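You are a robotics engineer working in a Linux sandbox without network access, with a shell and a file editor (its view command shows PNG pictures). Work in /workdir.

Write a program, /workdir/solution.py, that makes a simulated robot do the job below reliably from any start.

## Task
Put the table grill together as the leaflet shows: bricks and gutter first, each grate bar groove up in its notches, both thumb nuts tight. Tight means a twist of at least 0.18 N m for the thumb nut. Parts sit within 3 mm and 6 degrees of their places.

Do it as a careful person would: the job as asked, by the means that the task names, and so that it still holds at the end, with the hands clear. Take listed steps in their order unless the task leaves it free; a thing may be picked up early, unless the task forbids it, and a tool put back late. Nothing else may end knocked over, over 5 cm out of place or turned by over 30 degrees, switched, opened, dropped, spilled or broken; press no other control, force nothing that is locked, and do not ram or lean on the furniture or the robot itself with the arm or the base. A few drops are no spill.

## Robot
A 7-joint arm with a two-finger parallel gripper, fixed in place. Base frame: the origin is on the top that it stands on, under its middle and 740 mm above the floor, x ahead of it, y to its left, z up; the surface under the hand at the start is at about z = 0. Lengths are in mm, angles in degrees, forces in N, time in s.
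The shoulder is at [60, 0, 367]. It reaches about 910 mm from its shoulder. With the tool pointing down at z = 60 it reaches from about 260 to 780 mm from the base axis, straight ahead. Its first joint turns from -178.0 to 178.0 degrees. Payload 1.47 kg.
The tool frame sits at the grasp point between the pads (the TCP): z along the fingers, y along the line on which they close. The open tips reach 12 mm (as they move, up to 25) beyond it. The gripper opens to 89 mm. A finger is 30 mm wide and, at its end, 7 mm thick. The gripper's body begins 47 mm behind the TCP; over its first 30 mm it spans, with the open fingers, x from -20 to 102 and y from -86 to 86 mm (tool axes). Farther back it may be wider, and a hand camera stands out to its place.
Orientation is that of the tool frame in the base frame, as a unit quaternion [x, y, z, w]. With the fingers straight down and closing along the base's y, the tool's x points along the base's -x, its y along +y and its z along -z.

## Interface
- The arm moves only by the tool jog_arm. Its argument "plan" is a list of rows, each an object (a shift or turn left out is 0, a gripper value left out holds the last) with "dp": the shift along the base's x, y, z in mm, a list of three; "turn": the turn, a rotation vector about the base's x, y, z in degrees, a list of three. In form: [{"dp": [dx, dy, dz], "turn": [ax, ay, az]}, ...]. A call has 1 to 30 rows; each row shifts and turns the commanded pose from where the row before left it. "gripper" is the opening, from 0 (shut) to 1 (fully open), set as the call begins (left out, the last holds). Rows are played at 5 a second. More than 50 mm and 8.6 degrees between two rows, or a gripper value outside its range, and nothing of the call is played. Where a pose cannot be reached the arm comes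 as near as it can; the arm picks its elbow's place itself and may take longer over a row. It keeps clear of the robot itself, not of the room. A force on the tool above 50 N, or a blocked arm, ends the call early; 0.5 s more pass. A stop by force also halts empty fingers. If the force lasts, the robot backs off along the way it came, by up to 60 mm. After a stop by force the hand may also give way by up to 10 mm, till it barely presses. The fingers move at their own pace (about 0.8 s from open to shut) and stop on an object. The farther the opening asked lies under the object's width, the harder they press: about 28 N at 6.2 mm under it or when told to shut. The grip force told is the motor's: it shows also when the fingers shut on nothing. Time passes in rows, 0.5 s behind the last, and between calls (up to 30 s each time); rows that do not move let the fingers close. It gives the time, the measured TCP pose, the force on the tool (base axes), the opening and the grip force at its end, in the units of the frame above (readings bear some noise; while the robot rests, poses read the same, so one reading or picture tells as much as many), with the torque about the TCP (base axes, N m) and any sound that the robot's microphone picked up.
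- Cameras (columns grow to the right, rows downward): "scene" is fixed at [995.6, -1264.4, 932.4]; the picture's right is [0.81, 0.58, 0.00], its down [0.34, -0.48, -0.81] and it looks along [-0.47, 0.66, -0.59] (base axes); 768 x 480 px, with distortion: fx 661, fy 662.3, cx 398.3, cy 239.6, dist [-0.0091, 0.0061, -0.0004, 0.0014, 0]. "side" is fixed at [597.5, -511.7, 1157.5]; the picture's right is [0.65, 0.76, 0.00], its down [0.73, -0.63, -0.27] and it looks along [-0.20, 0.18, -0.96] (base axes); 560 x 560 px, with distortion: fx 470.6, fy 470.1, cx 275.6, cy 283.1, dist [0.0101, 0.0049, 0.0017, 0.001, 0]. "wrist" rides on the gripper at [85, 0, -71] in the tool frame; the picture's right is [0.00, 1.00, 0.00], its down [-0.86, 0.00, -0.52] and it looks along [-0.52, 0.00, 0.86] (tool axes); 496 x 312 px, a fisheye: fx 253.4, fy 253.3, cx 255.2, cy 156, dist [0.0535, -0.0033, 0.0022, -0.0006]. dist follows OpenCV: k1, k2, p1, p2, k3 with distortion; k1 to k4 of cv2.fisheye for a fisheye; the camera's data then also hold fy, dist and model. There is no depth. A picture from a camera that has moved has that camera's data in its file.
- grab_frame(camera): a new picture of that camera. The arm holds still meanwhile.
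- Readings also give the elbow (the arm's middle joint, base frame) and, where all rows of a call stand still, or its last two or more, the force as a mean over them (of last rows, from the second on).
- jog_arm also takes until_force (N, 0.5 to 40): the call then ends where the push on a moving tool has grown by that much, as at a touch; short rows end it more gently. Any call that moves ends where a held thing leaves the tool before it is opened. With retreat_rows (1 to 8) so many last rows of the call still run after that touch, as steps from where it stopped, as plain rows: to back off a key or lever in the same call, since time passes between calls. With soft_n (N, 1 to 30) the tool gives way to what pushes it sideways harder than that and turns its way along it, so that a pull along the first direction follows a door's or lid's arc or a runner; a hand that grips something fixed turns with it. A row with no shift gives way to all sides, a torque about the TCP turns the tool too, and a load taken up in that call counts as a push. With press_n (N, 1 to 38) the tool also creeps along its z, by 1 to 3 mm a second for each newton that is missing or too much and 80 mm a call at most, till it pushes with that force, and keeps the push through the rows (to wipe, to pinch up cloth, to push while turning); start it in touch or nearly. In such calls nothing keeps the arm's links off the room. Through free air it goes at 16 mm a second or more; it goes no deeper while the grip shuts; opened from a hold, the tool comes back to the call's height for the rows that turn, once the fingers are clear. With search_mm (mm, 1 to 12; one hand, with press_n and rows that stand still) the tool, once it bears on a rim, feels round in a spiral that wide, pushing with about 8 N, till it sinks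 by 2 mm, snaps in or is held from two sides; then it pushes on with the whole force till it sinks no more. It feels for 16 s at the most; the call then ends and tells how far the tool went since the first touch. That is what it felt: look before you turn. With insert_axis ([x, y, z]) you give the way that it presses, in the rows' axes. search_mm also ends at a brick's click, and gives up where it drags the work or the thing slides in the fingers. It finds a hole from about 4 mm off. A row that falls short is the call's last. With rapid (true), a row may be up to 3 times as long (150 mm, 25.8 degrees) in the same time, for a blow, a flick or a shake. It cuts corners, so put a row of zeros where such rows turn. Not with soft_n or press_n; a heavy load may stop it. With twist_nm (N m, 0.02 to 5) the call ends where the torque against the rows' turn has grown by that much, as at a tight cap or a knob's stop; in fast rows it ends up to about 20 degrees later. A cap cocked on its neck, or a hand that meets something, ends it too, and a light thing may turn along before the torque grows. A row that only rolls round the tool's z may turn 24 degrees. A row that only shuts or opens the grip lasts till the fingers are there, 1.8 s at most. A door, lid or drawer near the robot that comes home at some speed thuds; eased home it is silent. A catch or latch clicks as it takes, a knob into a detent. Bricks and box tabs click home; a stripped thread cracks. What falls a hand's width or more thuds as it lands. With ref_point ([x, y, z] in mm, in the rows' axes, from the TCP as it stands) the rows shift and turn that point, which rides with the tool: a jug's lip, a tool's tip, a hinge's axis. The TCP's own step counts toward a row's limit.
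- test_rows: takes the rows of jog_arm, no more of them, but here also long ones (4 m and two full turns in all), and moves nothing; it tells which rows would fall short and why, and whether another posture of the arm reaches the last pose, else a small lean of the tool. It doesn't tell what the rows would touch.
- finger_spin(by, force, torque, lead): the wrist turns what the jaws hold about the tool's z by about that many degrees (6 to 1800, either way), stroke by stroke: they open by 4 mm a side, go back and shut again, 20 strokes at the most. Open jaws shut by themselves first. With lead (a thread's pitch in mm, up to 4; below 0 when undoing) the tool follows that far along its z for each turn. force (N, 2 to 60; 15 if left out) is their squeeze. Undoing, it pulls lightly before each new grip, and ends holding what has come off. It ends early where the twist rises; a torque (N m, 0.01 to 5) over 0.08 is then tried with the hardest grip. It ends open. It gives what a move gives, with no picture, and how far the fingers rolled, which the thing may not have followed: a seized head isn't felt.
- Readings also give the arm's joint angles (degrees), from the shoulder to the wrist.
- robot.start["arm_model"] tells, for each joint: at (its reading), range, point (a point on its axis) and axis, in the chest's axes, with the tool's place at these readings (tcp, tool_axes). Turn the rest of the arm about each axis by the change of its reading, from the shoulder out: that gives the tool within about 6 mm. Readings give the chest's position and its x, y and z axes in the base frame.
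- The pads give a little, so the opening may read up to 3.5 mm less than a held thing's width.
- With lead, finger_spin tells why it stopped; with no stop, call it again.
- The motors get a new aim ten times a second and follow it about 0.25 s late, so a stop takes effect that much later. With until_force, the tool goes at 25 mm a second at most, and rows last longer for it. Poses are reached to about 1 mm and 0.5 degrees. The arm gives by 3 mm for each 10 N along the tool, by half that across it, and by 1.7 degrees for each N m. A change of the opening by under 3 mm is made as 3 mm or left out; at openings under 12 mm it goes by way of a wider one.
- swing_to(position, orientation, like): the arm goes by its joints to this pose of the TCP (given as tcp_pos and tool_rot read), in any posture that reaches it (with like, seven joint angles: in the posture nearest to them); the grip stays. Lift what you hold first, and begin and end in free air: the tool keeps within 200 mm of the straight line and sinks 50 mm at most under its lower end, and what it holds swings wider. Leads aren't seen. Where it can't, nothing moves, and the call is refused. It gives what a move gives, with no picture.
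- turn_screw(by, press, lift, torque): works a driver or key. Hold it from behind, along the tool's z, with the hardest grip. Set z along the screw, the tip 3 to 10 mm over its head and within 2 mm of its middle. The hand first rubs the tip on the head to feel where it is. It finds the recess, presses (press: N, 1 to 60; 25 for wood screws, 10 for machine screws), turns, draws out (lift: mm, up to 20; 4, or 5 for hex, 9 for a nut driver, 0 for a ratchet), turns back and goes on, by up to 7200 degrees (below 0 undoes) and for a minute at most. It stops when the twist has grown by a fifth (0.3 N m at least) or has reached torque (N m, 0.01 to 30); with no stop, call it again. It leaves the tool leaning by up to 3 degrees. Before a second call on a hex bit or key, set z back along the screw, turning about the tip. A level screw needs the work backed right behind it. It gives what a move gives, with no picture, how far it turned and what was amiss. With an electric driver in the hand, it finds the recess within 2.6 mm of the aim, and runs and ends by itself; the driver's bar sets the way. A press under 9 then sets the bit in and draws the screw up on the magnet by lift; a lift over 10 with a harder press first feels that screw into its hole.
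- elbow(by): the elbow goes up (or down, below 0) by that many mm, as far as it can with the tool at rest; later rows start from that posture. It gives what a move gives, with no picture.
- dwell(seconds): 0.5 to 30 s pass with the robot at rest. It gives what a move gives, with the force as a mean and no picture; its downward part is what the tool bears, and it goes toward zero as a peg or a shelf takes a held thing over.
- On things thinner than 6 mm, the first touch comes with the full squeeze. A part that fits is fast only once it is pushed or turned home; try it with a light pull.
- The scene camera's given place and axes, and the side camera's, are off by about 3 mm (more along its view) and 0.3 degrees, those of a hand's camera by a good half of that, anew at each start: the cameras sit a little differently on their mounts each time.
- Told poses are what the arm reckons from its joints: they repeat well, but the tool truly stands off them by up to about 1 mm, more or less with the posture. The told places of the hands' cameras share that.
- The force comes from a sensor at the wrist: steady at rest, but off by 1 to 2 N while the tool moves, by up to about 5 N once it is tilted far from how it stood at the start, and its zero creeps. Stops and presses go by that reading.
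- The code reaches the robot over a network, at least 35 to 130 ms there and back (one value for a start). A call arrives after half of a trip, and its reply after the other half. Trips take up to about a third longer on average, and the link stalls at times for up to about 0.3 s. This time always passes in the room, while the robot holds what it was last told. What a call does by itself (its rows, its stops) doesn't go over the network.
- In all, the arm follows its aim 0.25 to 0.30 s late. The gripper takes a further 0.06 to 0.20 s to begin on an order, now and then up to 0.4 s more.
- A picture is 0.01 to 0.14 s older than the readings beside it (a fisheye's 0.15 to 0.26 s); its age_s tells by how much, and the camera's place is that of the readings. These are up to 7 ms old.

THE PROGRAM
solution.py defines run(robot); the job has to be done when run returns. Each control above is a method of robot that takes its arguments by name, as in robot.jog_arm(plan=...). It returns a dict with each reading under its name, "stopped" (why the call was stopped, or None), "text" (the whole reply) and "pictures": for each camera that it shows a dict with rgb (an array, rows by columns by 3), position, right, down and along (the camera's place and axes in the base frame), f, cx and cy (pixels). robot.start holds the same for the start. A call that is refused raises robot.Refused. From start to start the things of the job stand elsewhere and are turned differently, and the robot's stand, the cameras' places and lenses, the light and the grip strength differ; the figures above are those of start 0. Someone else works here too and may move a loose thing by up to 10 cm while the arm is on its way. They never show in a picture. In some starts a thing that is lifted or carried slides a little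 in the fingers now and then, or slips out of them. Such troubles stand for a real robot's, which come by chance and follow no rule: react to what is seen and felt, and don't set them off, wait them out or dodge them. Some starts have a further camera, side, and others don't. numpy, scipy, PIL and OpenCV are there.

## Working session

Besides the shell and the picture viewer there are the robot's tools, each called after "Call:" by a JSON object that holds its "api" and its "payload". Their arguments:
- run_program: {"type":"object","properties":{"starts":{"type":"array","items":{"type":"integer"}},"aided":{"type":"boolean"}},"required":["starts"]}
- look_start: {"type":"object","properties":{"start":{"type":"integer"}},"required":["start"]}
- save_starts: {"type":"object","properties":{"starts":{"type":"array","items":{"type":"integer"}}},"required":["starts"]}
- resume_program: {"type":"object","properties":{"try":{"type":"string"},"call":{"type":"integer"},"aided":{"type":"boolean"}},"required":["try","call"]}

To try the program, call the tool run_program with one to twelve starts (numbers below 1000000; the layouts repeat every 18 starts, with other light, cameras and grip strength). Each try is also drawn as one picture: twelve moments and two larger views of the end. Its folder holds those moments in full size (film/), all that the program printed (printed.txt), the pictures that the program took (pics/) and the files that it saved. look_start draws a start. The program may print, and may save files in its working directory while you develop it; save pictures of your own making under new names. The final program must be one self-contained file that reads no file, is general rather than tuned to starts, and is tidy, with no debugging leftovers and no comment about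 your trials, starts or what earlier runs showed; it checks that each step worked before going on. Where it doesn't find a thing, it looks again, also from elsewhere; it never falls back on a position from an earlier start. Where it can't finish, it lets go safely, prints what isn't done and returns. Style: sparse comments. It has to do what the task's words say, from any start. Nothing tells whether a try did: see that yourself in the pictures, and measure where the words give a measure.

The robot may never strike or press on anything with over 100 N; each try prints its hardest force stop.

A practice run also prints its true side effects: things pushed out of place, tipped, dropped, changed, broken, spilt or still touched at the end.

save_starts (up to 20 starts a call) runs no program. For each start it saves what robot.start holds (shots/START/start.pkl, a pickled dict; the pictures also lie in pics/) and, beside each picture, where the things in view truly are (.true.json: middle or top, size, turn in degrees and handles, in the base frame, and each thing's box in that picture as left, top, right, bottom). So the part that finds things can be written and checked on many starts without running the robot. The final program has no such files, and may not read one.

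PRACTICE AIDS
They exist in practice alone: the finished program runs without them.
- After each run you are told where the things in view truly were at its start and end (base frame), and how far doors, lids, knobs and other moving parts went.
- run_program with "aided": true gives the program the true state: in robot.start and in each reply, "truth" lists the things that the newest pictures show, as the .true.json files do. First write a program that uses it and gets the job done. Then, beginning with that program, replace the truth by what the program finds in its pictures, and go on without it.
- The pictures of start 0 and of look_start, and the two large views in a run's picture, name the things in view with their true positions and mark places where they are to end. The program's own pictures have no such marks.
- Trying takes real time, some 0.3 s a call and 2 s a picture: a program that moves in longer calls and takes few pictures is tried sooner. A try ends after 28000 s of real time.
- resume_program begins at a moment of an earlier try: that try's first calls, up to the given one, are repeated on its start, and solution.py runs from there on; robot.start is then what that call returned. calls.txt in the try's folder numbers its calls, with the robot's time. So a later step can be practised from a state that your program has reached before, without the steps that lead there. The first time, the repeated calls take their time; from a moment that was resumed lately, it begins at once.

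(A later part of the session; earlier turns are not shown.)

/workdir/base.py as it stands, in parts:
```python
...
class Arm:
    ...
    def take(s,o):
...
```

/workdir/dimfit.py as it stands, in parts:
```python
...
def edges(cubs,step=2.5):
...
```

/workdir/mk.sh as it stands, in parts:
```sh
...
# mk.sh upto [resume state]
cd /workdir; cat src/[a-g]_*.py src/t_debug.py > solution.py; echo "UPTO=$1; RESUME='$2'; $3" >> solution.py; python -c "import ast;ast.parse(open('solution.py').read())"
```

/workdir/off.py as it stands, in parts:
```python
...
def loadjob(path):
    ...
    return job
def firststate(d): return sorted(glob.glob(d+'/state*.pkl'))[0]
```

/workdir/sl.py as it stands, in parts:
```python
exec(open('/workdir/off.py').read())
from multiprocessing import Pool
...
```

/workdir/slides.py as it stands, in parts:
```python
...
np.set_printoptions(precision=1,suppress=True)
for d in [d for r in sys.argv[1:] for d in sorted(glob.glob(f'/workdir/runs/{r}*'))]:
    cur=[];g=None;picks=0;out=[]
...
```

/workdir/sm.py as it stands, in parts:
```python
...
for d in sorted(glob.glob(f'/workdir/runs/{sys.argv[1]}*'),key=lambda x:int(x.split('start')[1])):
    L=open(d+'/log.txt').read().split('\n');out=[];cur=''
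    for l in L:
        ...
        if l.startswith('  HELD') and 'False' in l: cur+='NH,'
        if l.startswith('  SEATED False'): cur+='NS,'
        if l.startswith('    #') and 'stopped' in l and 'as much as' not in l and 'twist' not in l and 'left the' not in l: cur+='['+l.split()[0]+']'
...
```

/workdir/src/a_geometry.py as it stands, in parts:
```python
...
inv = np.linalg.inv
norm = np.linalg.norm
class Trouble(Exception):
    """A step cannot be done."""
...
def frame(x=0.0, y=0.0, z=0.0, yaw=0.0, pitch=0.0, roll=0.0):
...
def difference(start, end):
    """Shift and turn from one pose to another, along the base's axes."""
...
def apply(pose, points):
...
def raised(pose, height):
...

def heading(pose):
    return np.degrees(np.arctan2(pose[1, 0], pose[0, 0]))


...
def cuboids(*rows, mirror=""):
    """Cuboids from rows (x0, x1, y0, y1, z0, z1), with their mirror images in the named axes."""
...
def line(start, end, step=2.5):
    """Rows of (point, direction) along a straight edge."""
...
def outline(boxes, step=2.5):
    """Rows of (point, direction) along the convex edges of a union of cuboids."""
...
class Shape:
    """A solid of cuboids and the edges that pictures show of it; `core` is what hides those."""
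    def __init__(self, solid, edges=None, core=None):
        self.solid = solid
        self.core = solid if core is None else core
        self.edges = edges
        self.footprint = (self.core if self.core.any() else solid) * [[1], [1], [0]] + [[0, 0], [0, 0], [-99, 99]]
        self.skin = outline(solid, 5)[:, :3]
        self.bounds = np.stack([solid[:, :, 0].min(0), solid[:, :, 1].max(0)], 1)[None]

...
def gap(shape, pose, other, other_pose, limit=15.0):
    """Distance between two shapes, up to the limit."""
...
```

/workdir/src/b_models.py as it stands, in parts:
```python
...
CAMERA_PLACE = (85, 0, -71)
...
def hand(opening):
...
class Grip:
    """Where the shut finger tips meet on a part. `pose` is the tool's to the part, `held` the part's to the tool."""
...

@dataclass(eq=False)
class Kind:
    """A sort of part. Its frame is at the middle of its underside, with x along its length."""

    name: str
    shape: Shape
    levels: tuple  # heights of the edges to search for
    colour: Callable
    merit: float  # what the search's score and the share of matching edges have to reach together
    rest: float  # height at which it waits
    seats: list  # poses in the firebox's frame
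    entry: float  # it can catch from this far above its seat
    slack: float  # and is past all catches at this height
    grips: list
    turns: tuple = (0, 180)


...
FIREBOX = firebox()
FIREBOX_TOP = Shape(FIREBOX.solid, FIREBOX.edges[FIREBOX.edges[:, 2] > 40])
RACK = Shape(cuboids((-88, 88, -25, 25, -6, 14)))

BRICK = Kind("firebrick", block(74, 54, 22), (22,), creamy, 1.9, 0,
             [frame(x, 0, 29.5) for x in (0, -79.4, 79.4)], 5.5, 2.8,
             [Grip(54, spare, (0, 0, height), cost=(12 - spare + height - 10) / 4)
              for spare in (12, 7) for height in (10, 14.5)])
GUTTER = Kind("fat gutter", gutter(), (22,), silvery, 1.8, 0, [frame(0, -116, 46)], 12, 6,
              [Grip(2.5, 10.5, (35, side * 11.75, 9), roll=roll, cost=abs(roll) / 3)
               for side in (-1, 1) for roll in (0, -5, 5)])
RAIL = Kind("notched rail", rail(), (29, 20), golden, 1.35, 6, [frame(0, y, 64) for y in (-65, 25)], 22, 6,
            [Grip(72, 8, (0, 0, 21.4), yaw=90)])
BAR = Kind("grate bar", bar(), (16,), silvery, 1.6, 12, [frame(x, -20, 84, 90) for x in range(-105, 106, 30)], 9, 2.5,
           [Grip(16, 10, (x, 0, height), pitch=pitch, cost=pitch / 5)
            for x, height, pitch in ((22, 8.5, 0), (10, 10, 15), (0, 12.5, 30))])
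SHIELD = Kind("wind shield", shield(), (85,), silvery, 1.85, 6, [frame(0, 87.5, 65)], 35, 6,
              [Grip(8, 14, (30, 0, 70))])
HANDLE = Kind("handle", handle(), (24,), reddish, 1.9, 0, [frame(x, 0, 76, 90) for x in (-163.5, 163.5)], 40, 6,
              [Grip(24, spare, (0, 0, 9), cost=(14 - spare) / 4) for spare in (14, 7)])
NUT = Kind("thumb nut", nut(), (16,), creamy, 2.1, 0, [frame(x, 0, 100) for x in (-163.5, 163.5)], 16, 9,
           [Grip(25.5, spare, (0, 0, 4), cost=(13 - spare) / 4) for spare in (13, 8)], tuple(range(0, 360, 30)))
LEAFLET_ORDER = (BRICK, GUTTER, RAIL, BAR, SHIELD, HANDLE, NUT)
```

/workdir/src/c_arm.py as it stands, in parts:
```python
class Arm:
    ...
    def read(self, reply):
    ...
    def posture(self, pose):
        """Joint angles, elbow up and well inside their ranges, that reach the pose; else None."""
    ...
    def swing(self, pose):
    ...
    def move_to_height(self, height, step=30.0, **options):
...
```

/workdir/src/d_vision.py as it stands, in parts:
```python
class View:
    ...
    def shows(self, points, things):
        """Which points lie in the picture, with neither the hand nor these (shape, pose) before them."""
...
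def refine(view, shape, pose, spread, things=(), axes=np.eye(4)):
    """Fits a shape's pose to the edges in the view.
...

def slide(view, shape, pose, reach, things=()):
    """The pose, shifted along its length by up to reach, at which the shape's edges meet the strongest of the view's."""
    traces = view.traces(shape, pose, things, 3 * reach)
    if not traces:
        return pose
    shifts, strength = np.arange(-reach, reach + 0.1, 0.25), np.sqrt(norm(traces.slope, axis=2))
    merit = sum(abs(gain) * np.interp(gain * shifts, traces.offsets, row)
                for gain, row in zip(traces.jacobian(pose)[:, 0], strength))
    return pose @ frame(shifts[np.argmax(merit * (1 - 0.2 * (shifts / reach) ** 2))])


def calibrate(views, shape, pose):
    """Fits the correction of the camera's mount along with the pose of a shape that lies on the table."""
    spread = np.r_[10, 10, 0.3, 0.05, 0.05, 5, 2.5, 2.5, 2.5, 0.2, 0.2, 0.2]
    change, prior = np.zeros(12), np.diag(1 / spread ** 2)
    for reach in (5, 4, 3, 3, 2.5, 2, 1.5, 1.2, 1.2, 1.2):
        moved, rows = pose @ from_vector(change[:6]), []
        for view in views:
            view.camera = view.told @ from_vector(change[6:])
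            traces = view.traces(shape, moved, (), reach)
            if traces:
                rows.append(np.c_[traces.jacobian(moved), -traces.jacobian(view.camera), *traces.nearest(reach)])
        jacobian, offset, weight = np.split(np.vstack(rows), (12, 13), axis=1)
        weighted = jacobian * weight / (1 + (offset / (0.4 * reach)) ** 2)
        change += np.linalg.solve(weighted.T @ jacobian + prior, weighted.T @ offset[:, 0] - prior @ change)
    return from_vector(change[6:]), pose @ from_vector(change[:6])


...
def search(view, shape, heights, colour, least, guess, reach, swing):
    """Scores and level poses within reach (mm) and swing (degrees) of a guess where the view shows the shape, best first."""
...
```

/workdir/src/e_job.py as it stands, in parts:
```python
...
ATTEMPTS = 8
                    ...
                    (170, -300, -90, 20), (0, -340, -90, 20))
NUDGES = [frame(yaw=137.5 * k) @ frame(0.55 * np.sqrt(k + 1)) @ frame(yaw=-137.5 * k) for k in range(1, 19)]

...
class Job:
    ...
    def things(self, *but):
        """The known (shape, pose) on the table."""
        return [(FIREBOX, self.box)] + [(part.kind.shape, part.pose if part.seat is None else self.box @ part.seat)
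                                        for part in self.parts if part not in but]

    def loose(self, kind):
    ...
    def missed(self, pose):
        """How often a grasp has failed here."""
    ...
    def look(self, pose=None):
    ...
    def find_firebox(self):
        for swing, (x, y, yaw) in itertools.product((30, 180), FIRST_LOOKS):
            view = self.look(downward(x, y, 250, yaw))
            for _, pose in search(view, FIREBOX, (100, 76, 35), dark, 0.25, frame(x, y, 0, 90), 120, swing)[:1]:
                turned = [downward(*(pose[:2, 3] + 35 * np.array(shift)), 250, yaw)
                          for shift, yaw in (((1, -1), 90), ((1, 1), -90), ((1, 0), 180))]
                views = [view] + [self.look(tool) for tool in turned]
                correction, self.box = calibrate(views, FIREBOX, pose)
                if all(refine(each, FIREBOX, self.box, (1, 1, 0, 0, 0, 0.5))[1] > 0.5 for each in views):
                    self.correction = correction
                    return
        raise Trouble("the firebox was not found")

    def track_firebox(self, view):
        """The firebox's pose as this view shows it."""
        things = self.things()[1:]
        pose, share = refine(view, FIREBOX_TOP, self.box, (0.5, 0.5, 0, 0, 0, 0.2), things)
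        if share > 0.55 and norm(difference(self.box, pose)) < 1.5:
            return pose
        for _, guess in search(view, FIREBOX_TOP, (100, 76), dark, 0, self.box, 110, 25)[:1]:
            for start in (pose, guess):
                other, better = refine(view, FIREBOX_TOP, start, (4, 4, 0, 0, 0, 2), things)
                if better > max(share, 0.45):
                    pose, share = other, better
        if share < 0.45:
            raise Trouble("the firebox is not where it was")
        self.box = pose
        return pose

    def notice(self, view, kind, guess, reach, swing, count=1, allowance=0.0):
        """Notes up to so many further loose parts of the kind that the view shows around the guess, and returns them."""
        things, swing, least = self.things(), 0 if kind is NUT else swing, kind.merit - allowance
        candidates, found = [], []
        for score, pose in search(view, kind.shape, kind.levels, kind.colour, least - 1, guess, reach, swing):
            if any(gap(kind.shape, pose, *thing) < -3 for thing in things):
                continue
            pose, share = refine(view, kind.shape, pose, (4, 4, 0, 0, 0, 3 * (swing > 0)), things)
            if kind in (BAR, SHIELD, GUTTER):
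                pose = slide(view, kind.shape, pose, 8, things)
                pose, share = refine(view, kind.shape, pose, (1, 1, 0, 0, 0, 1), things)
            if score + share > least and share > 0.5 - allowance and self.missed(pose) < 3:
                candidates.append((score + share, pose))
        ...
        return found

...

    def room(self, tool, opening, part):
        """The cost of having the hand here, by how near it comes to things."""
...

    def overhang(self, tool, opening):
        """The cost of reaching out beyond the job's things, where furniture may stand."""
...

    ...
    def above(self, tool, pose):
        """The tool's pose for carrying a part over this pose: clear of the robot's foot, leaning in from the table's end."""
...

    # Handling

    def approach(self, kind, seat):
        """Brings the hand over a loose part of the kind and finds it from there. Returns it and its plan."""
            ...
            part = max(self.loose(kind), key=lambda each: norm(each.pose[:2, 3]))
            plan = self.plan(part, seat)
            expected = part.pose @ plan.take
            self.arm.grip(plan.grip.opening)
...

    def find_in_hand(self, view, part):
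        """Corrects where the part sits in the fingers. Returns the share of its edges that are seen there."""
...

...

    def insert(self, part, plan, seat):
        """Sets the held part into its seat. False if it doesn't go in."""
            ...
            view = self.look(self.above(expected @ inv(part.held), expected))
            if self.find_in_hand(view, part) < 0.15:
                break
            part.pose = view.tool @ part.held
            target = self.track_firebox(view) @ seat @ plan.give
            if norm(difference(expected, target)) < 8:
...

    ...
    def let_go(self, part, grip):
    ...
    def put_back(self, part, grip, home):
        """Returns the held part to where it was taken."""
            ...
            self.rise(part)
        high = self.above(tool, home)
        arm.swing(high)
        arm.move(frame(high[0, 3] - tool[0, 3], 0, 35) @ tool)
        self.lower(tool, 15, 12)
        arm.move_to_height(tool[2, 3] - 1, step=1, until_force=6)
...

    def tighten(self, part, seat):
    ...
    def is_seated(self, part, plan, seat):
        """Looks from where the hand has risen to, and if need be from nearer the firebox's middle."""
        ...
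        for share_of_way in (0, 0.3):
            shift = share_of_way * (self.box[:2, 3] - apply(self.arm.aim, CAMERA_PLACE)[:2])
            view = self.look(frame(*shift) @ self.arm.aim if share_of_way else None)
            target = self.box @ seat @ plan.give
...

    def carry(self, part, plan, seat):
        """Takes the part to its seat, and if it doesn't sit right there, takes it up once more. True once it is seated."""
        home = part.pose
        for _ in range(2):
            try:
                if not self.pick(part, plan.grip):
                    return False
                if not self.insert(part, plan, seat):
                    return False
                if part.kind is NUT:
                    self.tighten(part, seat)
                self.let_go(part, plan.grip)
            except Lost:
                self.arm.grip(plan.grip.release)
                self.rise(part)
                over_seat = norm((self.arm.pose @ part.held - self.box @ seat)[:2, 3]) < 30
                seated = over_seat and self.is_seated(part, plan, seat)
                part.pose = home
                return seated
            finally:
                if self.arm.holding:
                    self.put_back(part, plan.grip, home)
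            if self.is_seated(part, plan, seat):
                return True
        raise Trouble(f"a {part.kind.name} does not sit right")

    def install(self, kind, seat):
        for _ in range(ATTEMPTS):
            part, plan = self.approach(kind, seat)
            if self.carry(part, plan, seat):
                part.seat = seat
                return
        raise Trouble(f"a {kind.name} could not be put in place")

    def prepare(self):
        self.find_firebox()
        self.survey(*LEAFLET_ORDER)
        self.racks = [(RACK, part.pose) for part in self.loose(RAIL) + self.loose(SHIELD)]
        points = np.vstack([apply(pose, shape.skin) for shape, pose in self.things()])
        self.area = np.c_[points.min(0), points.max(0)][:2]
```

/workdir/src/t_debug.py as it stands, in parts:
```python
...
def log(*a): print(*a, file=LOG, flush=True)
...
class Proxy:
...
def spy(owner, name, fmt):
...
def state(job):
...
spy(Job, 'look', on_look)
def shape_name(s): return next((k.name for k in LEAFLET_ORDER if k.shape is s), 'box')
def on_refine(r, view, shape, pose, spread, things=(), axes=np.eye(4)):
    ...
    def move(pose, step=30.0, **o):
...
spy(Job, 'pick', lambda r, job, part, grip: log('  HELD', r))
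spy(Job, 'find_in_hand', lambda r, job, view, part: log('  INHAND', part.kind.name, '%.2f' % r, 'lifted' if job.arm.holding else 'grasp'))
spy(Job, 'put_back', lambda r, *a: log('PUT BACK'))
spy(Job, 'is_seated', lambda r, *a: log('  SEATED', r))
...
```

```bash
cd /workdir && python - <<'EOF'
p='src/a_geometry.py';s=open(p).read()
s=s.replace("self.skin = outline(solid, 5)[:, :3]","self.skin = np.vstack([outline(solid, 5)[:, :3], solid.mean(2)])")
s=s.replace('''def heading(pose):''','''def shift(length, bearing):
    return frame(*apply(frame(yaw=bearing), (length, 0, 0)))


def heading(pose):''')
open(p,'w').write(s)

p='src/b_models.py';s=open(p).read()
s=s.replace("    turns: tuple = (0, 180)\n","    tugs: list = ()  # grips for drawing it out from under something\n    turns: tuple = (0, 180)\n")
s=s.replace('''@dataclass(eq=False)
class Kind:''','''def tugs(width, places, sides=(0,)):
    return [Grip(width, 11, (x, y, 4 + 15.5 * np.sin(np.radians(pitch))), pitch=pitch, cost=pitch / 10 + abs(x) / 40)
            for x in places for y in sides for pitch in (0, 30, 60)]


@dataclass(eq=False)
class Kind:''')
s=s.replace("RACK = Shape(","ROBOT_FOOT = Shape(cuboids((-140, 139, -128, 140, 71, 103)))\nRACK = Shape(")
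s=s.replace("for spare in (12, 7) for height in (10, 14.5)])","for spare in (12, 7) for height in (10, 14.5)], tugs(54, (0, -20, -35, 20, 35)))")
s=s.replace("(35, side * 11.75, 9), roll=roll, cost=abs(roll) / 3)\n               for side in (-1, 1) for roll in (0, -5, 5)])","(0, side * 11.75, 9), roll=roll, cost=abs(roll) / 3)\n               for side in (-1, 1) for roll in (0, -5, 5)], tugs(2.5, (-45, -90, 45, 90), (-11.75, 11.75)))")
s=s.replace("""[Grip(16, 10, (x, 0, height), pitch=pitch, cost=pitch / 5)
            for x, height, pitch in ((22, 8.5, 0), (10, 10, 15), (0, 12.5, 30))])""","""[Grip(16, 10, (0, 0, height), pitch=pitch, cost=pitch / 5) for height, pitch in ((8.5, 0), (10, 15), (12.5, 30))])""")
s=s.replace("Grip(8, 14, (30, 0, 70))","Grip(8, 14, (0, 0, 70))")
s=s.replace("for spare in (14, 7)])","for spare in (14, 7)], tugs(24, (0, -25, -45, 25, 45)))")
s=s.replace("for spare in (13, 8)], tuple(range","for spare in (13, 8)], tugs(25.5, (-8, 0, 8)),\n           tuple(range")
open(p,'w').write(s)

p='src/d_vision.py';s=open(p).read()
a=s.index("def slide(");b=s.index("def calibrate(")
s=s[:a]+'''def slide(view, shape, pose, things, reach=60):
    """The pose, shifted along its length to where the view shows the shape's long top edges begin and end."""
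    half, side = shape.bounds[0, :2, 1]
    top = shape.edges[:, 2].max()
    ridges = np.vstack([line((-half - reach, y, top), (half + reach, y, top), 1) for y in (-side, side)])
    traces = view.traces(Shape(shape.solid, ridges, shape.core), pose, things, 1)
    if not traces:
        return pose
    x, strength = apply(inv(pose), traces.points)[:, 0], np.minimum(norm(traces.slope, axis=2).max(1) / 40, 1)
    shifts = np.arange(-reach, reach + 1)
    covered = np.abs(x - shifts[:, None]) < half
    usual = np.median(strength[covered[reach]]) if covered[reach].any() else 1
    return pose @ frame(shifts[np.argmax(covered @ (strength - usual / 2) - np.abs(shifts) / 100)])


def fit(view, kind, pose, things):
    """The pose of a part that lies about here, and the share of its edges that the view shows."""
    pose, share = refine(view, kind.shape, pose, (4, 4, 0, 0, 0, 0 if kind is NUT else 3), things)
    if kind in (BAR, SHIELD, GUTTER):
        pose, share = refine(view, kind.shape, slide(view, kind.shape, pose, things), (1.5, 1, 0, 0, 0, 1), things)
    return pose, share


'''+s[b:]
open(p,'w').write(s)

p='src/e_job.py';s=open(p).read()
s=s.replace("NUDGES = [frame(yaw=137.5 * k) @ frame(0.55 * np.sqrt(k + 1)) @ frame(yaw=-137.5 * k) for k in range(1, 19)]","NUDGES = [shift(0.55 * np.sqrt(k + 1), 137.5 * k) for k in range(1, 19)]\nSAG = 4.5  # how far a part may slide down in the fingers")
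s=s.replace('''        return [(FIREBOX, self.box)] + [(part.kind.shape, part.pose if part.seat is None else self.box @ part.seat)
                                        for part in self.parts if part not in but]''','''        parts = [(part.kind.shape, part.pose if part.seat is None else self.box @ part.seat)
                 for part in self.parts if part not in but]
        return [(FIREBOX, self.box), *parts, (ROBOT_FOOT, np.eye(4))]''')
s=s.replace('''            pose, share = refine(view, kind.shape, pose, (4, 4, 0, 0, 0, 3 * (swing > 0)), things)
            if kind in (BAR, SHIELD, GUTTER):
                pose = slide(view, kind.shape, pose, 8, things)
                pose, share = refine(view, kind.shape, pose, (1, 1, 0, 0, 0, 1), things)
''','''            pose, share = fit(view, kind, pose, things)
''')
a=s.index("        for _, guess in search(view, FIREBOX_TOP");b=s.index("        if share < 0.45:")
s=s[:a]+'''        guesses = [guess for reach, swing in ((20, 8), (110, 25))
                   for _, guess in search(view, FIREBOX_TOP, (100, 76), dark, 0, self.box, reach, swing)[:1]]
        for guess in (pose, *guesses):
            other, better = refine(view, FIREBOX_TOP, guess, (4, 4, 0, 0, 0, 2), things)
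            if better > max(share, 0.45):
                pose, share = other, better
'''+s[b:]
a=s.index("    def room(");b=s.index("    def overhang(")
s=s[:a]+'''    def clearance(self, shape, pose, part):
        """How near a shape comes to things other than the part, up to 5 mm."""
        near = [thing for thing in self.things(part) + self.racks if norm(thing[1][:2, 3] - pose[:2, 3]) < 350]
        return min([gap(shape, pose, *thing, 5) for thing in near], default=5)

    def room(self, tool, opening, part):
        """The cost of having the hand here, by how near it comes to things."""
        least = self.clearance(hand(opening), tool, part)
        return 5 - least + 4 * max(0, 1.5 - least)

    def is_free(self, part, pose):
        """Whether the part could be gripped and lifted straight up from this pose."""
        kind = part.kind
        return (all(self.clearance(kind.shape, raised(pose, height), part) > 4 for height in range(15, 120, 15))
                and any(self.clearance(hand(grip.opening), pose @ frame(yaw=yaw) @ grip.pose, part) > 1.5
                        for grip in kind.grips for yaw in kind.turns))

'''+s[b:]
s=s.replace('''    # Handling

''','''    def plan_tug(self, part):
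        """The grip, the tool's pose and the shift by which a part can be drawn free."""
        kind, options = part.kind, []
        for grip, yaw in itertools.product(kind.tugs, kind.turns):
            tool = part.pose @ frame(yaw=yaw) @ grip.pose
            cost = sum(self.room(tool @ frame(z=-back), grip.opening, part) for back in (0, 30))
            options.append((cost + grip.cost + self.overhang(tool, grip.opening), grip, tool))
        options.sort(key=lambda option: option[0])
        grip, tool = next(((grip, tool) for _, grip, tool in options if self.arm.posture(tool) is not None), (None, None))
        for length, bearing in itertools.product(range(20, 141, 20), range(0, 360, 30)) if grip else ():
            way = [shift(each, bearing) for each in range(10, length + 11, 10)]
            room = np.diff(np.c_[self.area[:, 0], (way[-1] @ part.pose)[:2, 3], self.area[:, 1]]).min()
            if (room > 10 and all(self.is_free(part, step @ part.pose) for step in way[-2:])
                    and all(self.clearance(kind.shape, step @ part.pose, part) > 2
                            and self.clearance(hand(grip.opening), step @ tool, part) > 0 for step in way)):
                return grip, tool, way[-1]
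        raise Trouble(f"a {kind.name} lies where it cannot be taken")

    # Handling

    def draw_out(self, part):
        """Drags a part over the table to where it is free."""
        arm, (grip, tool, change) = self.arm, self.plan_tug(part)
        before = tool @ frame(z=-40)
        arm.grip(grip.opening)
        arm.swing(self.above(before, part.pose))
        if arm.move(before, step=5, until_force=8) and arm.move(tool, step=3, until_force=5):
            arm.grip(0)
            arm.move(change @ raised(tool, 1), step=3, until_force=8)
            part.pose = frame(*(arm.pose - tool)[:2, 3]) @ part.pose
            arm.grip(grip.opening)
        arm.move(arm.aim @ frame(z=-40))
        arm.move(self.above(before, part.pose))

''')
s=s.replace('''            plan = self.plan(part, seat)
            expected =''','''            if kind.tugs and not self.is_free(part, part.pose):
                self.draw_out(part)
                continue
            plan = self.plan(part, seat)
            expected =''')
a=s.index("    def find_in_hand(");b=s.index("    def insert(")
s=s[:a]+'''    def is_still_there(self, part):
        """Looks at the part from close by. After a grasp has failed here, a doubtful look is passed."""
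        pose, share = fit(self.look(), part.kind, part.pose, self.things(part))
        return share > 0.4 and norm(difference(part.pose, pose)) < 3 or self.missed(part.pose) > 0

    def pick(self, part, grip):
        """Takes the part and lifts it to carrying height. False if the fingers didn't get it."""
        arm, tool, opening = self.arm, part.pose @ grip.pose, self.arm.width
        high = self.above(tool, part.pose)
        taken = (arm.move(raised(tool, 30), step=5, until_force=8) and self.is_still_there(part)
                 and arm.move(tool, step=3, until_force=5))
        if taken:
            arm.grip(0)
        if not taken or abs(arm.width - grip.width) > 2:
            self.misses.append(part.pose)
            arm.grip(opening)
            arm.move_to_height(max(arm.aim[2, 3], tool[2, 3] + 30))
            arm.move(high)
            return False
        arm.holding = arm.width
        part.held = frame(*apply(inv(arm.pose), tool[:3, 3]) * (1, 0, 1)) @ grip.held
        arm.move(raised(tool, 24), step=8)
        arm.move(high)
        return True

    def touch_down(self, level):
        """Lowers the tool toward this level until it bears. Returns how far above it that is."""
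        self.arm.move_to_height(level - 2, step=0.8, until_force=1.5)
        return self.arm.pose[2, 3] - level

    def lower(self, goal, entry, slack):
        """Feels the held part down to the goal, trying around where it catches. False if it stays caught."""
        arm, level = self.arm, goal[2, 3]
        arm.move(raised(goal, entry + 20))
        arm.move(raised(goal, entry + SAG + 3), step=2.5, until_force=2)
        centre, nudges, lowest = arm.aim, iter(NUDGES), np.inf
        while (height := self.touch_down(level)) > slack:
            arm.move_to_height(level + height + 3)
            if height < lowest - 2.5:
                centre, nudges, lowest = arm.aim, iter(NUDGES), height
                continue
            nudge = next(nudges, None)
            arm.move(frame(z=arm.aim[2, 3] - centre[2, 3]) @ (centre if nudge is None else nudge @ centre), step=1, until_force=3)
            if nudge is None:
                return self.touch_down(level) < slack + SAG
        return True

    def find_in_hand(self, view, part):
        """Corrects where the part sits in the fingers."""
        spread = {RAIL: (1, 0.3, 2, 0.5, 0.1, 0.5), BRICK: (1, 0.3, 2, 0.1, 0.2, 0.3), HANDLE: (1, 0.3, 1, 0.1, 0.2, 0.3),
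                  NUT: (1, 0.3, 0.5, 0.1, 0.2, 0.3)}.get(part.kind, (0.2, 0.3, 0.5, 0.1, 0.1, 0.3))
        pose, _ = refine(view, part.kind.shape, view.tool @ part.held, spread, axes=inv(part.held))
        part.pose, part.held = pose, inv(view.tool) @ pose

'''+s[b:]
s=s.replace('''            if self.find_in_hand(view, part) < 0.15:
                break
            part.pose = view.tool @ part.held
''','''            self.find_in_hand(view, part)
''')
s=s.replace('''        high = self.above(tool, home)
        arm.swing(high)
        arm.move(frame(high[0, 3] - tool[0, 3], 0, 35) @ tool)
''','''        arm.swing(self.above(tool, home))
''')
s=s.replace('''            shift = share_of_way * (self.box[:2, 3] - apply(self.arm.aim, CAMERA_PLACE)[:2])
            view = self.look(frame(*shift) @ self.arm.aim if share_of_way else None)''','''            change = share_of_way * (self.box[:2, 3] - apply(self.arm.aim, CAMERA_PLACE)[:2])
            view = self.look(frame(*change) @ self.arm.aim if share_of_way else None)''')
a=s.index("    def carry(");b=s.index("    def prepare(")
s=s[:a]+'''    def carry(self, part, plan, seat):
        """Takes the part to its seat, and if it doesn't sit right there, takes it up once more. True once it is seated."""
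        home = part.pose
        for _ in range(2):
            try:
                if not self.pick(part, plan.grip) or not self.insert(part, plan, seat):
                    return False
                if part.kind is NUT:
                    self.tighten(part, seat)
                self.let_go(part, plan.grip)
            finally:
                if self.arm.holding:
                    self.put_back(part, plan.grip, home)
            if self.is_seated(part, plan, seat):
                return True
        raise Trouble(f"a {part.kind.name} does not sit right")

    def recover(self, part, plan, seat):
        """After a slip. True if the part fell into its seat."""
        fell = self.arm.pose @ part.held
        self.let_go(part, plan.grip)
        if norm((fell - self.box @ seat)[:2, 3]) < 30 and self.is_seated(part, plan, seat):
            return True
        part.pose = frame(*fell[:2, 3], part.kind.rest, heading(fell))
        return False

    def install(self, kind, seat):
        for _ in range(ATTEMPTS):
            part, plan = self.approach(kind, seat)
            try:
                seated = self.carry(part, plan, seat)
            except Lost:
                seated = self.recover(part, plan, seat)
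            if seated:
                part.seat = seat
                return
        raise Trouble(f"a {kind.name} could not be put in place")

'''+s[b:]
s=s.replace("for shape, pose in self.things()])","for shape, pose in self.things()[:-1]])")
s=s.replace("for shift, yaw in (((1, -1), 90)","for corner, yaw in (((1, -1), 90)").replace("35 * np.array(shift)","35 * np.array(corner)")
open(p,'w').write(s)

p='src/t_debug.py';s=open(p).read()
s=s.replace("spy(Job, 'find_in_hand', lambda r, job, view, part: log('  INHAND', part.kind.name, '%.2f' % r, 'lifted' if job.arm.holding else 'grasp'))\n","""spy(Job, 'find_in_hand', lambda r, job, view, part: log('  INHAND', part.kind.name, '0 lifted'))
spy(Job, 'is_still_there', lambda r, job, part: log('  THERE', part.kind.name, r))
spy(Job, 'draw_out', lambda r, job, part: log('DRAWN', part.kind.name))
_recover = Job.recover
def recover(job, part, *a):
    fell = job.arm.pose @ part.held; n = NCALL[0]
    pickle.dump(dict(state(job), part=job.parts.index(part), held=part.held), open(f'lost{n:04d}.pkl', 'wb'))
    job.arm.robot.r.dwell(seconds=1); r = job.arm.robot.r.grab_frame(camera='scene'); NCALL[0] += 2
    T = sorted((t for t in r.get('truth') or () if t['name'] == part.kind.name), key=lambda t: norm(t['centre'][:2] - fell[:2, 3]) - 5 * t['tilt'])
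    log('FELL', n, part.kind.name, 'from', fell[:3, 3].round(), 'home', part.pose[:3, 3].round(), *[(t['centre'], t['yaw'], t['tilt']) for t in T[:1]])
    return _recover(job, part, *a)
Job.recover = recover
""")
s=s.replace("def shape_name(s): return next((k.name for k in LEAFLET_ORDER if k.shape is s), 'box')","def shape_name(s): return next((k.name for k in LEAFLET_ORDER if k.shape is s), 'box')")
open(p,'w').write(s)
s=open('sm.py').read()
s=s.replace("        if l.startswith('  SEATED","        if l.startswith('DRAWN'): cur+='DR,'\n        if l.startswith('FELL'): fell.append(l)\n        if l.startswith('  SEATED").replace("out=[];cur=''","out=[];cur='';fell=[]")+"    for f in fell: print('     ',f)\n"
open('sm.py','w').write(s)
EOF
cat > pl.py <<'EOF'
exec(open('/workdir/off.py').read())
from multiprocessing import Pool
def one(d):
    job=loadjob(firststate(d));out=[]
    for kind in LEAFLET_ORDER:
        for seat in kind.seats:
            if not job.loose(kind): out.append('none');continue
            part=max(job.loose(kind),key=lambda e:norm(e.pose[:2,3]));t=''
            try:
                if kind.tugs and not job.is_free(part,part.pose):
                    g,tool,ch=job.plan_tug(part);t=f'tug{kind.tugs.index(g)}{ch[:2,3].round()}';part.pose=ch@part.pose
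                p=job.plan(part,seat)
                a=job.clearance(hand(p.grip.opening),part.pose@p.take@p.grip.pose,part);b=job.clearance(hand(p.grip.release),job.box@seat@p.give@inv(p.grip.held),part)
                out.append(f'{t}{kind.name[-3:]}{kind.grips.index(p.grip)}'+(f'({a:.0f},{b:.0f})' if min(a,b)<1.5 else ''))
            except Trouble as e: out.append(str(e))
            part.seat=seat
    return d.split('/')[-1]+' '+' '.join(out)
ds=[d for r in sys.argv[1:] for d in sorted(glob.glob(f'/workdir/runs/{r}*'))]
with Pool(2) as p: print(*p.map(one,ds,1),sep='\n')
EOF
time python pl.py 022 024 020_start[1-3]
```

```text
022_start18 ick1 ick1 ick1 tug18[50.  0.]ter3 ail0 ail0 bar1(2,-0) bar0(2,1) bar0(2,1) bar0(2,1) bar0(2,1) bar0(2,1) bar0(5,1) bar0(5,1) eld0 dle0 dle0 nut0 nut0
022_start19 ick1 ick1 ick1 ter0 ail0 ail0 bar1(1,-0) bar0(2,1) bar0(2,1) bar0(1,1) bar0(2,1) bar0(2,1) bar0(2,1) bar0(5,1) eld0 dle0 dle0 nut0 nut0
022_start20 ick1 ick1 ick1 ter0 ail0 ail0 bar2(2,-1) bar1(2,-0) bar1(1,-0) bar0(2,1) bar0(2,1) bar0(2,1) bar0(2,1) bar0(5,1) eld0 dle0 dle0 nut0 nut0
022_start21 ick1 ick1 ick1 tug18[30.  0.]ter1 ail0 ail0 bar1(1,-0) bar1(1,-0) bar1(2,-0) bar1(1,-0) bar0(2,1) bar0(2,1) bar0(1,1) bar0(5,1) eld0 dle0 dle0 a thumb nut lies where it cannot be taken nut0
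024_start22 ick1 ick1 ick1 ter1 ail0 ail0 bar1(2,-0) bar1(1,-0) bar0(2,1) bar0(2,1) bar0(1,1) bar0(2,1) bar0(5,1) bar0(-1,1) eld0 dle0 dle0 nut0 nut0
024_start23 ick1 ick1 ick1 ter3 ail0 ail0 bar1(5,-0) bar1(2,-0) bar0(2,1) bar0(2,1) bar0(1,1) bar0(2,1) bar0(1,1) bar0(5,1) eld0 dle0 dle0 a thumb nut lies where it cannot be taken nut0
024_start24 ick1 ick1 ick1 a fat gutter lies where it cannot be taken ail0 ail0 bar1(5,-0) bar0(1,1) bar0(4,1) bar0(1,1) bar0(1,1) bar0(5,1) bar0(-3,1) bar0(-2,1) eld0 dle0 dle0 a thumb nut lies where it cannot be taken nut0
024_start25 ick1 ick1 ick1 ter1 ail0 ail0 bar1(2,-0) bar1(0,-0) bar1(2,-0) bar0(5,1) bar0(2,1) bar0(2,1) bar0(5,1) bar0(-3,1) eld0 dle0 dle0 nut0 nut0
024_start26 ick1 ick1 ick1 ter3 ail0 ail0 bar1(1,-0) bar1(1,-0) bar1(1,-0) bar0(5,1) bar0(2,1) bar0(1,1) bar0(5,1) bar0(-3,1) eld0 dle0 dle0 a thumb nut lies where it cannot be taken nut0
024_start27 ick1 ick1 ick1 ter1 ail0 ail0 bar1(2,-0) bar0(2,1) bar0(2,1) bar0(2,1) bar0(2,1) bar0(2,1) bar0(2,1) bar0(5,1) eld0 dle0 dle0 nut0 nut0
024_start28 ick1 ick1 ick1 ter0 ail0 ail0 bar1(5,-0) bar1(5,-0) bar0(2,1) bar0(2,1) bar0(2,1) bar0(2,1) bar0(2,1) bar0(5,1) eld0 dle0 dle0 nut0 nut0
024_start29 ick1 ick1 ick1 ter3 ail0 ail0 bar1(2,-0) bar1(2,-0) bar1(1,-0) bar0(2,1) bar0(2,1) bar0(2,1) bar0(2,1) bar0(5,1) the wind shield is out of reach dle0 dle0 nut0 nut0
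020_start1 ick1 ick1 ick1 none ail0 ail0 bar1(1,-0) bar0(2,1) bar0(2,1) bar0(1,1) bar0(2,1) bar0(2,1) bar0(1,1) bar0(5,1) none dle0 dle0 nut0 nut0
020_start10 ick1 ick1 ick1 ter0 ail0 ail0 bar1(1,-0) bar1(2,-0) bar0(2,1) bar0(2,1) bar0(2,1) bar0(2,1) bar0(2,1) bar0(5,1) none dle0 dle0 nut0 nut0
020_start11 ick1 ick1 ick1 ter3 ail0 ail0 bar1(1,-0) bar1(2,-0) bar1(1,-0) bar0(2,1) bar0(2,1) bar0(2,1) bar0(1,1) bar0(5,1) the wind shield is out of reach dle0 dle0 nut0 nut0
020_start12 ick1 ick1 ick1 tug21[50.  0.]ter3 ail0 ail0 bar1(1,-0) bar1(2,-0) bar1(2,-0) bar1(1,-0) bar0(2,1) bar0(2,1) bar0(1,1) bar0(5,1) eld0 dle0 dle0 nut0 nut0
020_start2 ick1 ick1 ick1 ter0 ail0 ail0 bar2(2,-1) bar1(2,-0) bar1(1,-0) bar0(2,1) bar0(2,1) bar0(2,1) bar0(1,1) bar0(5,1) eld0 dle0 dle0 nut0 nut0
020_start3 ick1 ick1 ick1 tug3[50.  0.]ter0 ail0 ail0 bar1(1,-0) bar1(1,-0) bar1(2,-0) bar1(1,-0) bar0(2,1) bar0(2,1) bar0(1,1) bar0(5,1) eld0 dle0 dle0 nut0 nut0
real	0m30.592s
user	0m56.345s
sys	0m0.284s
```

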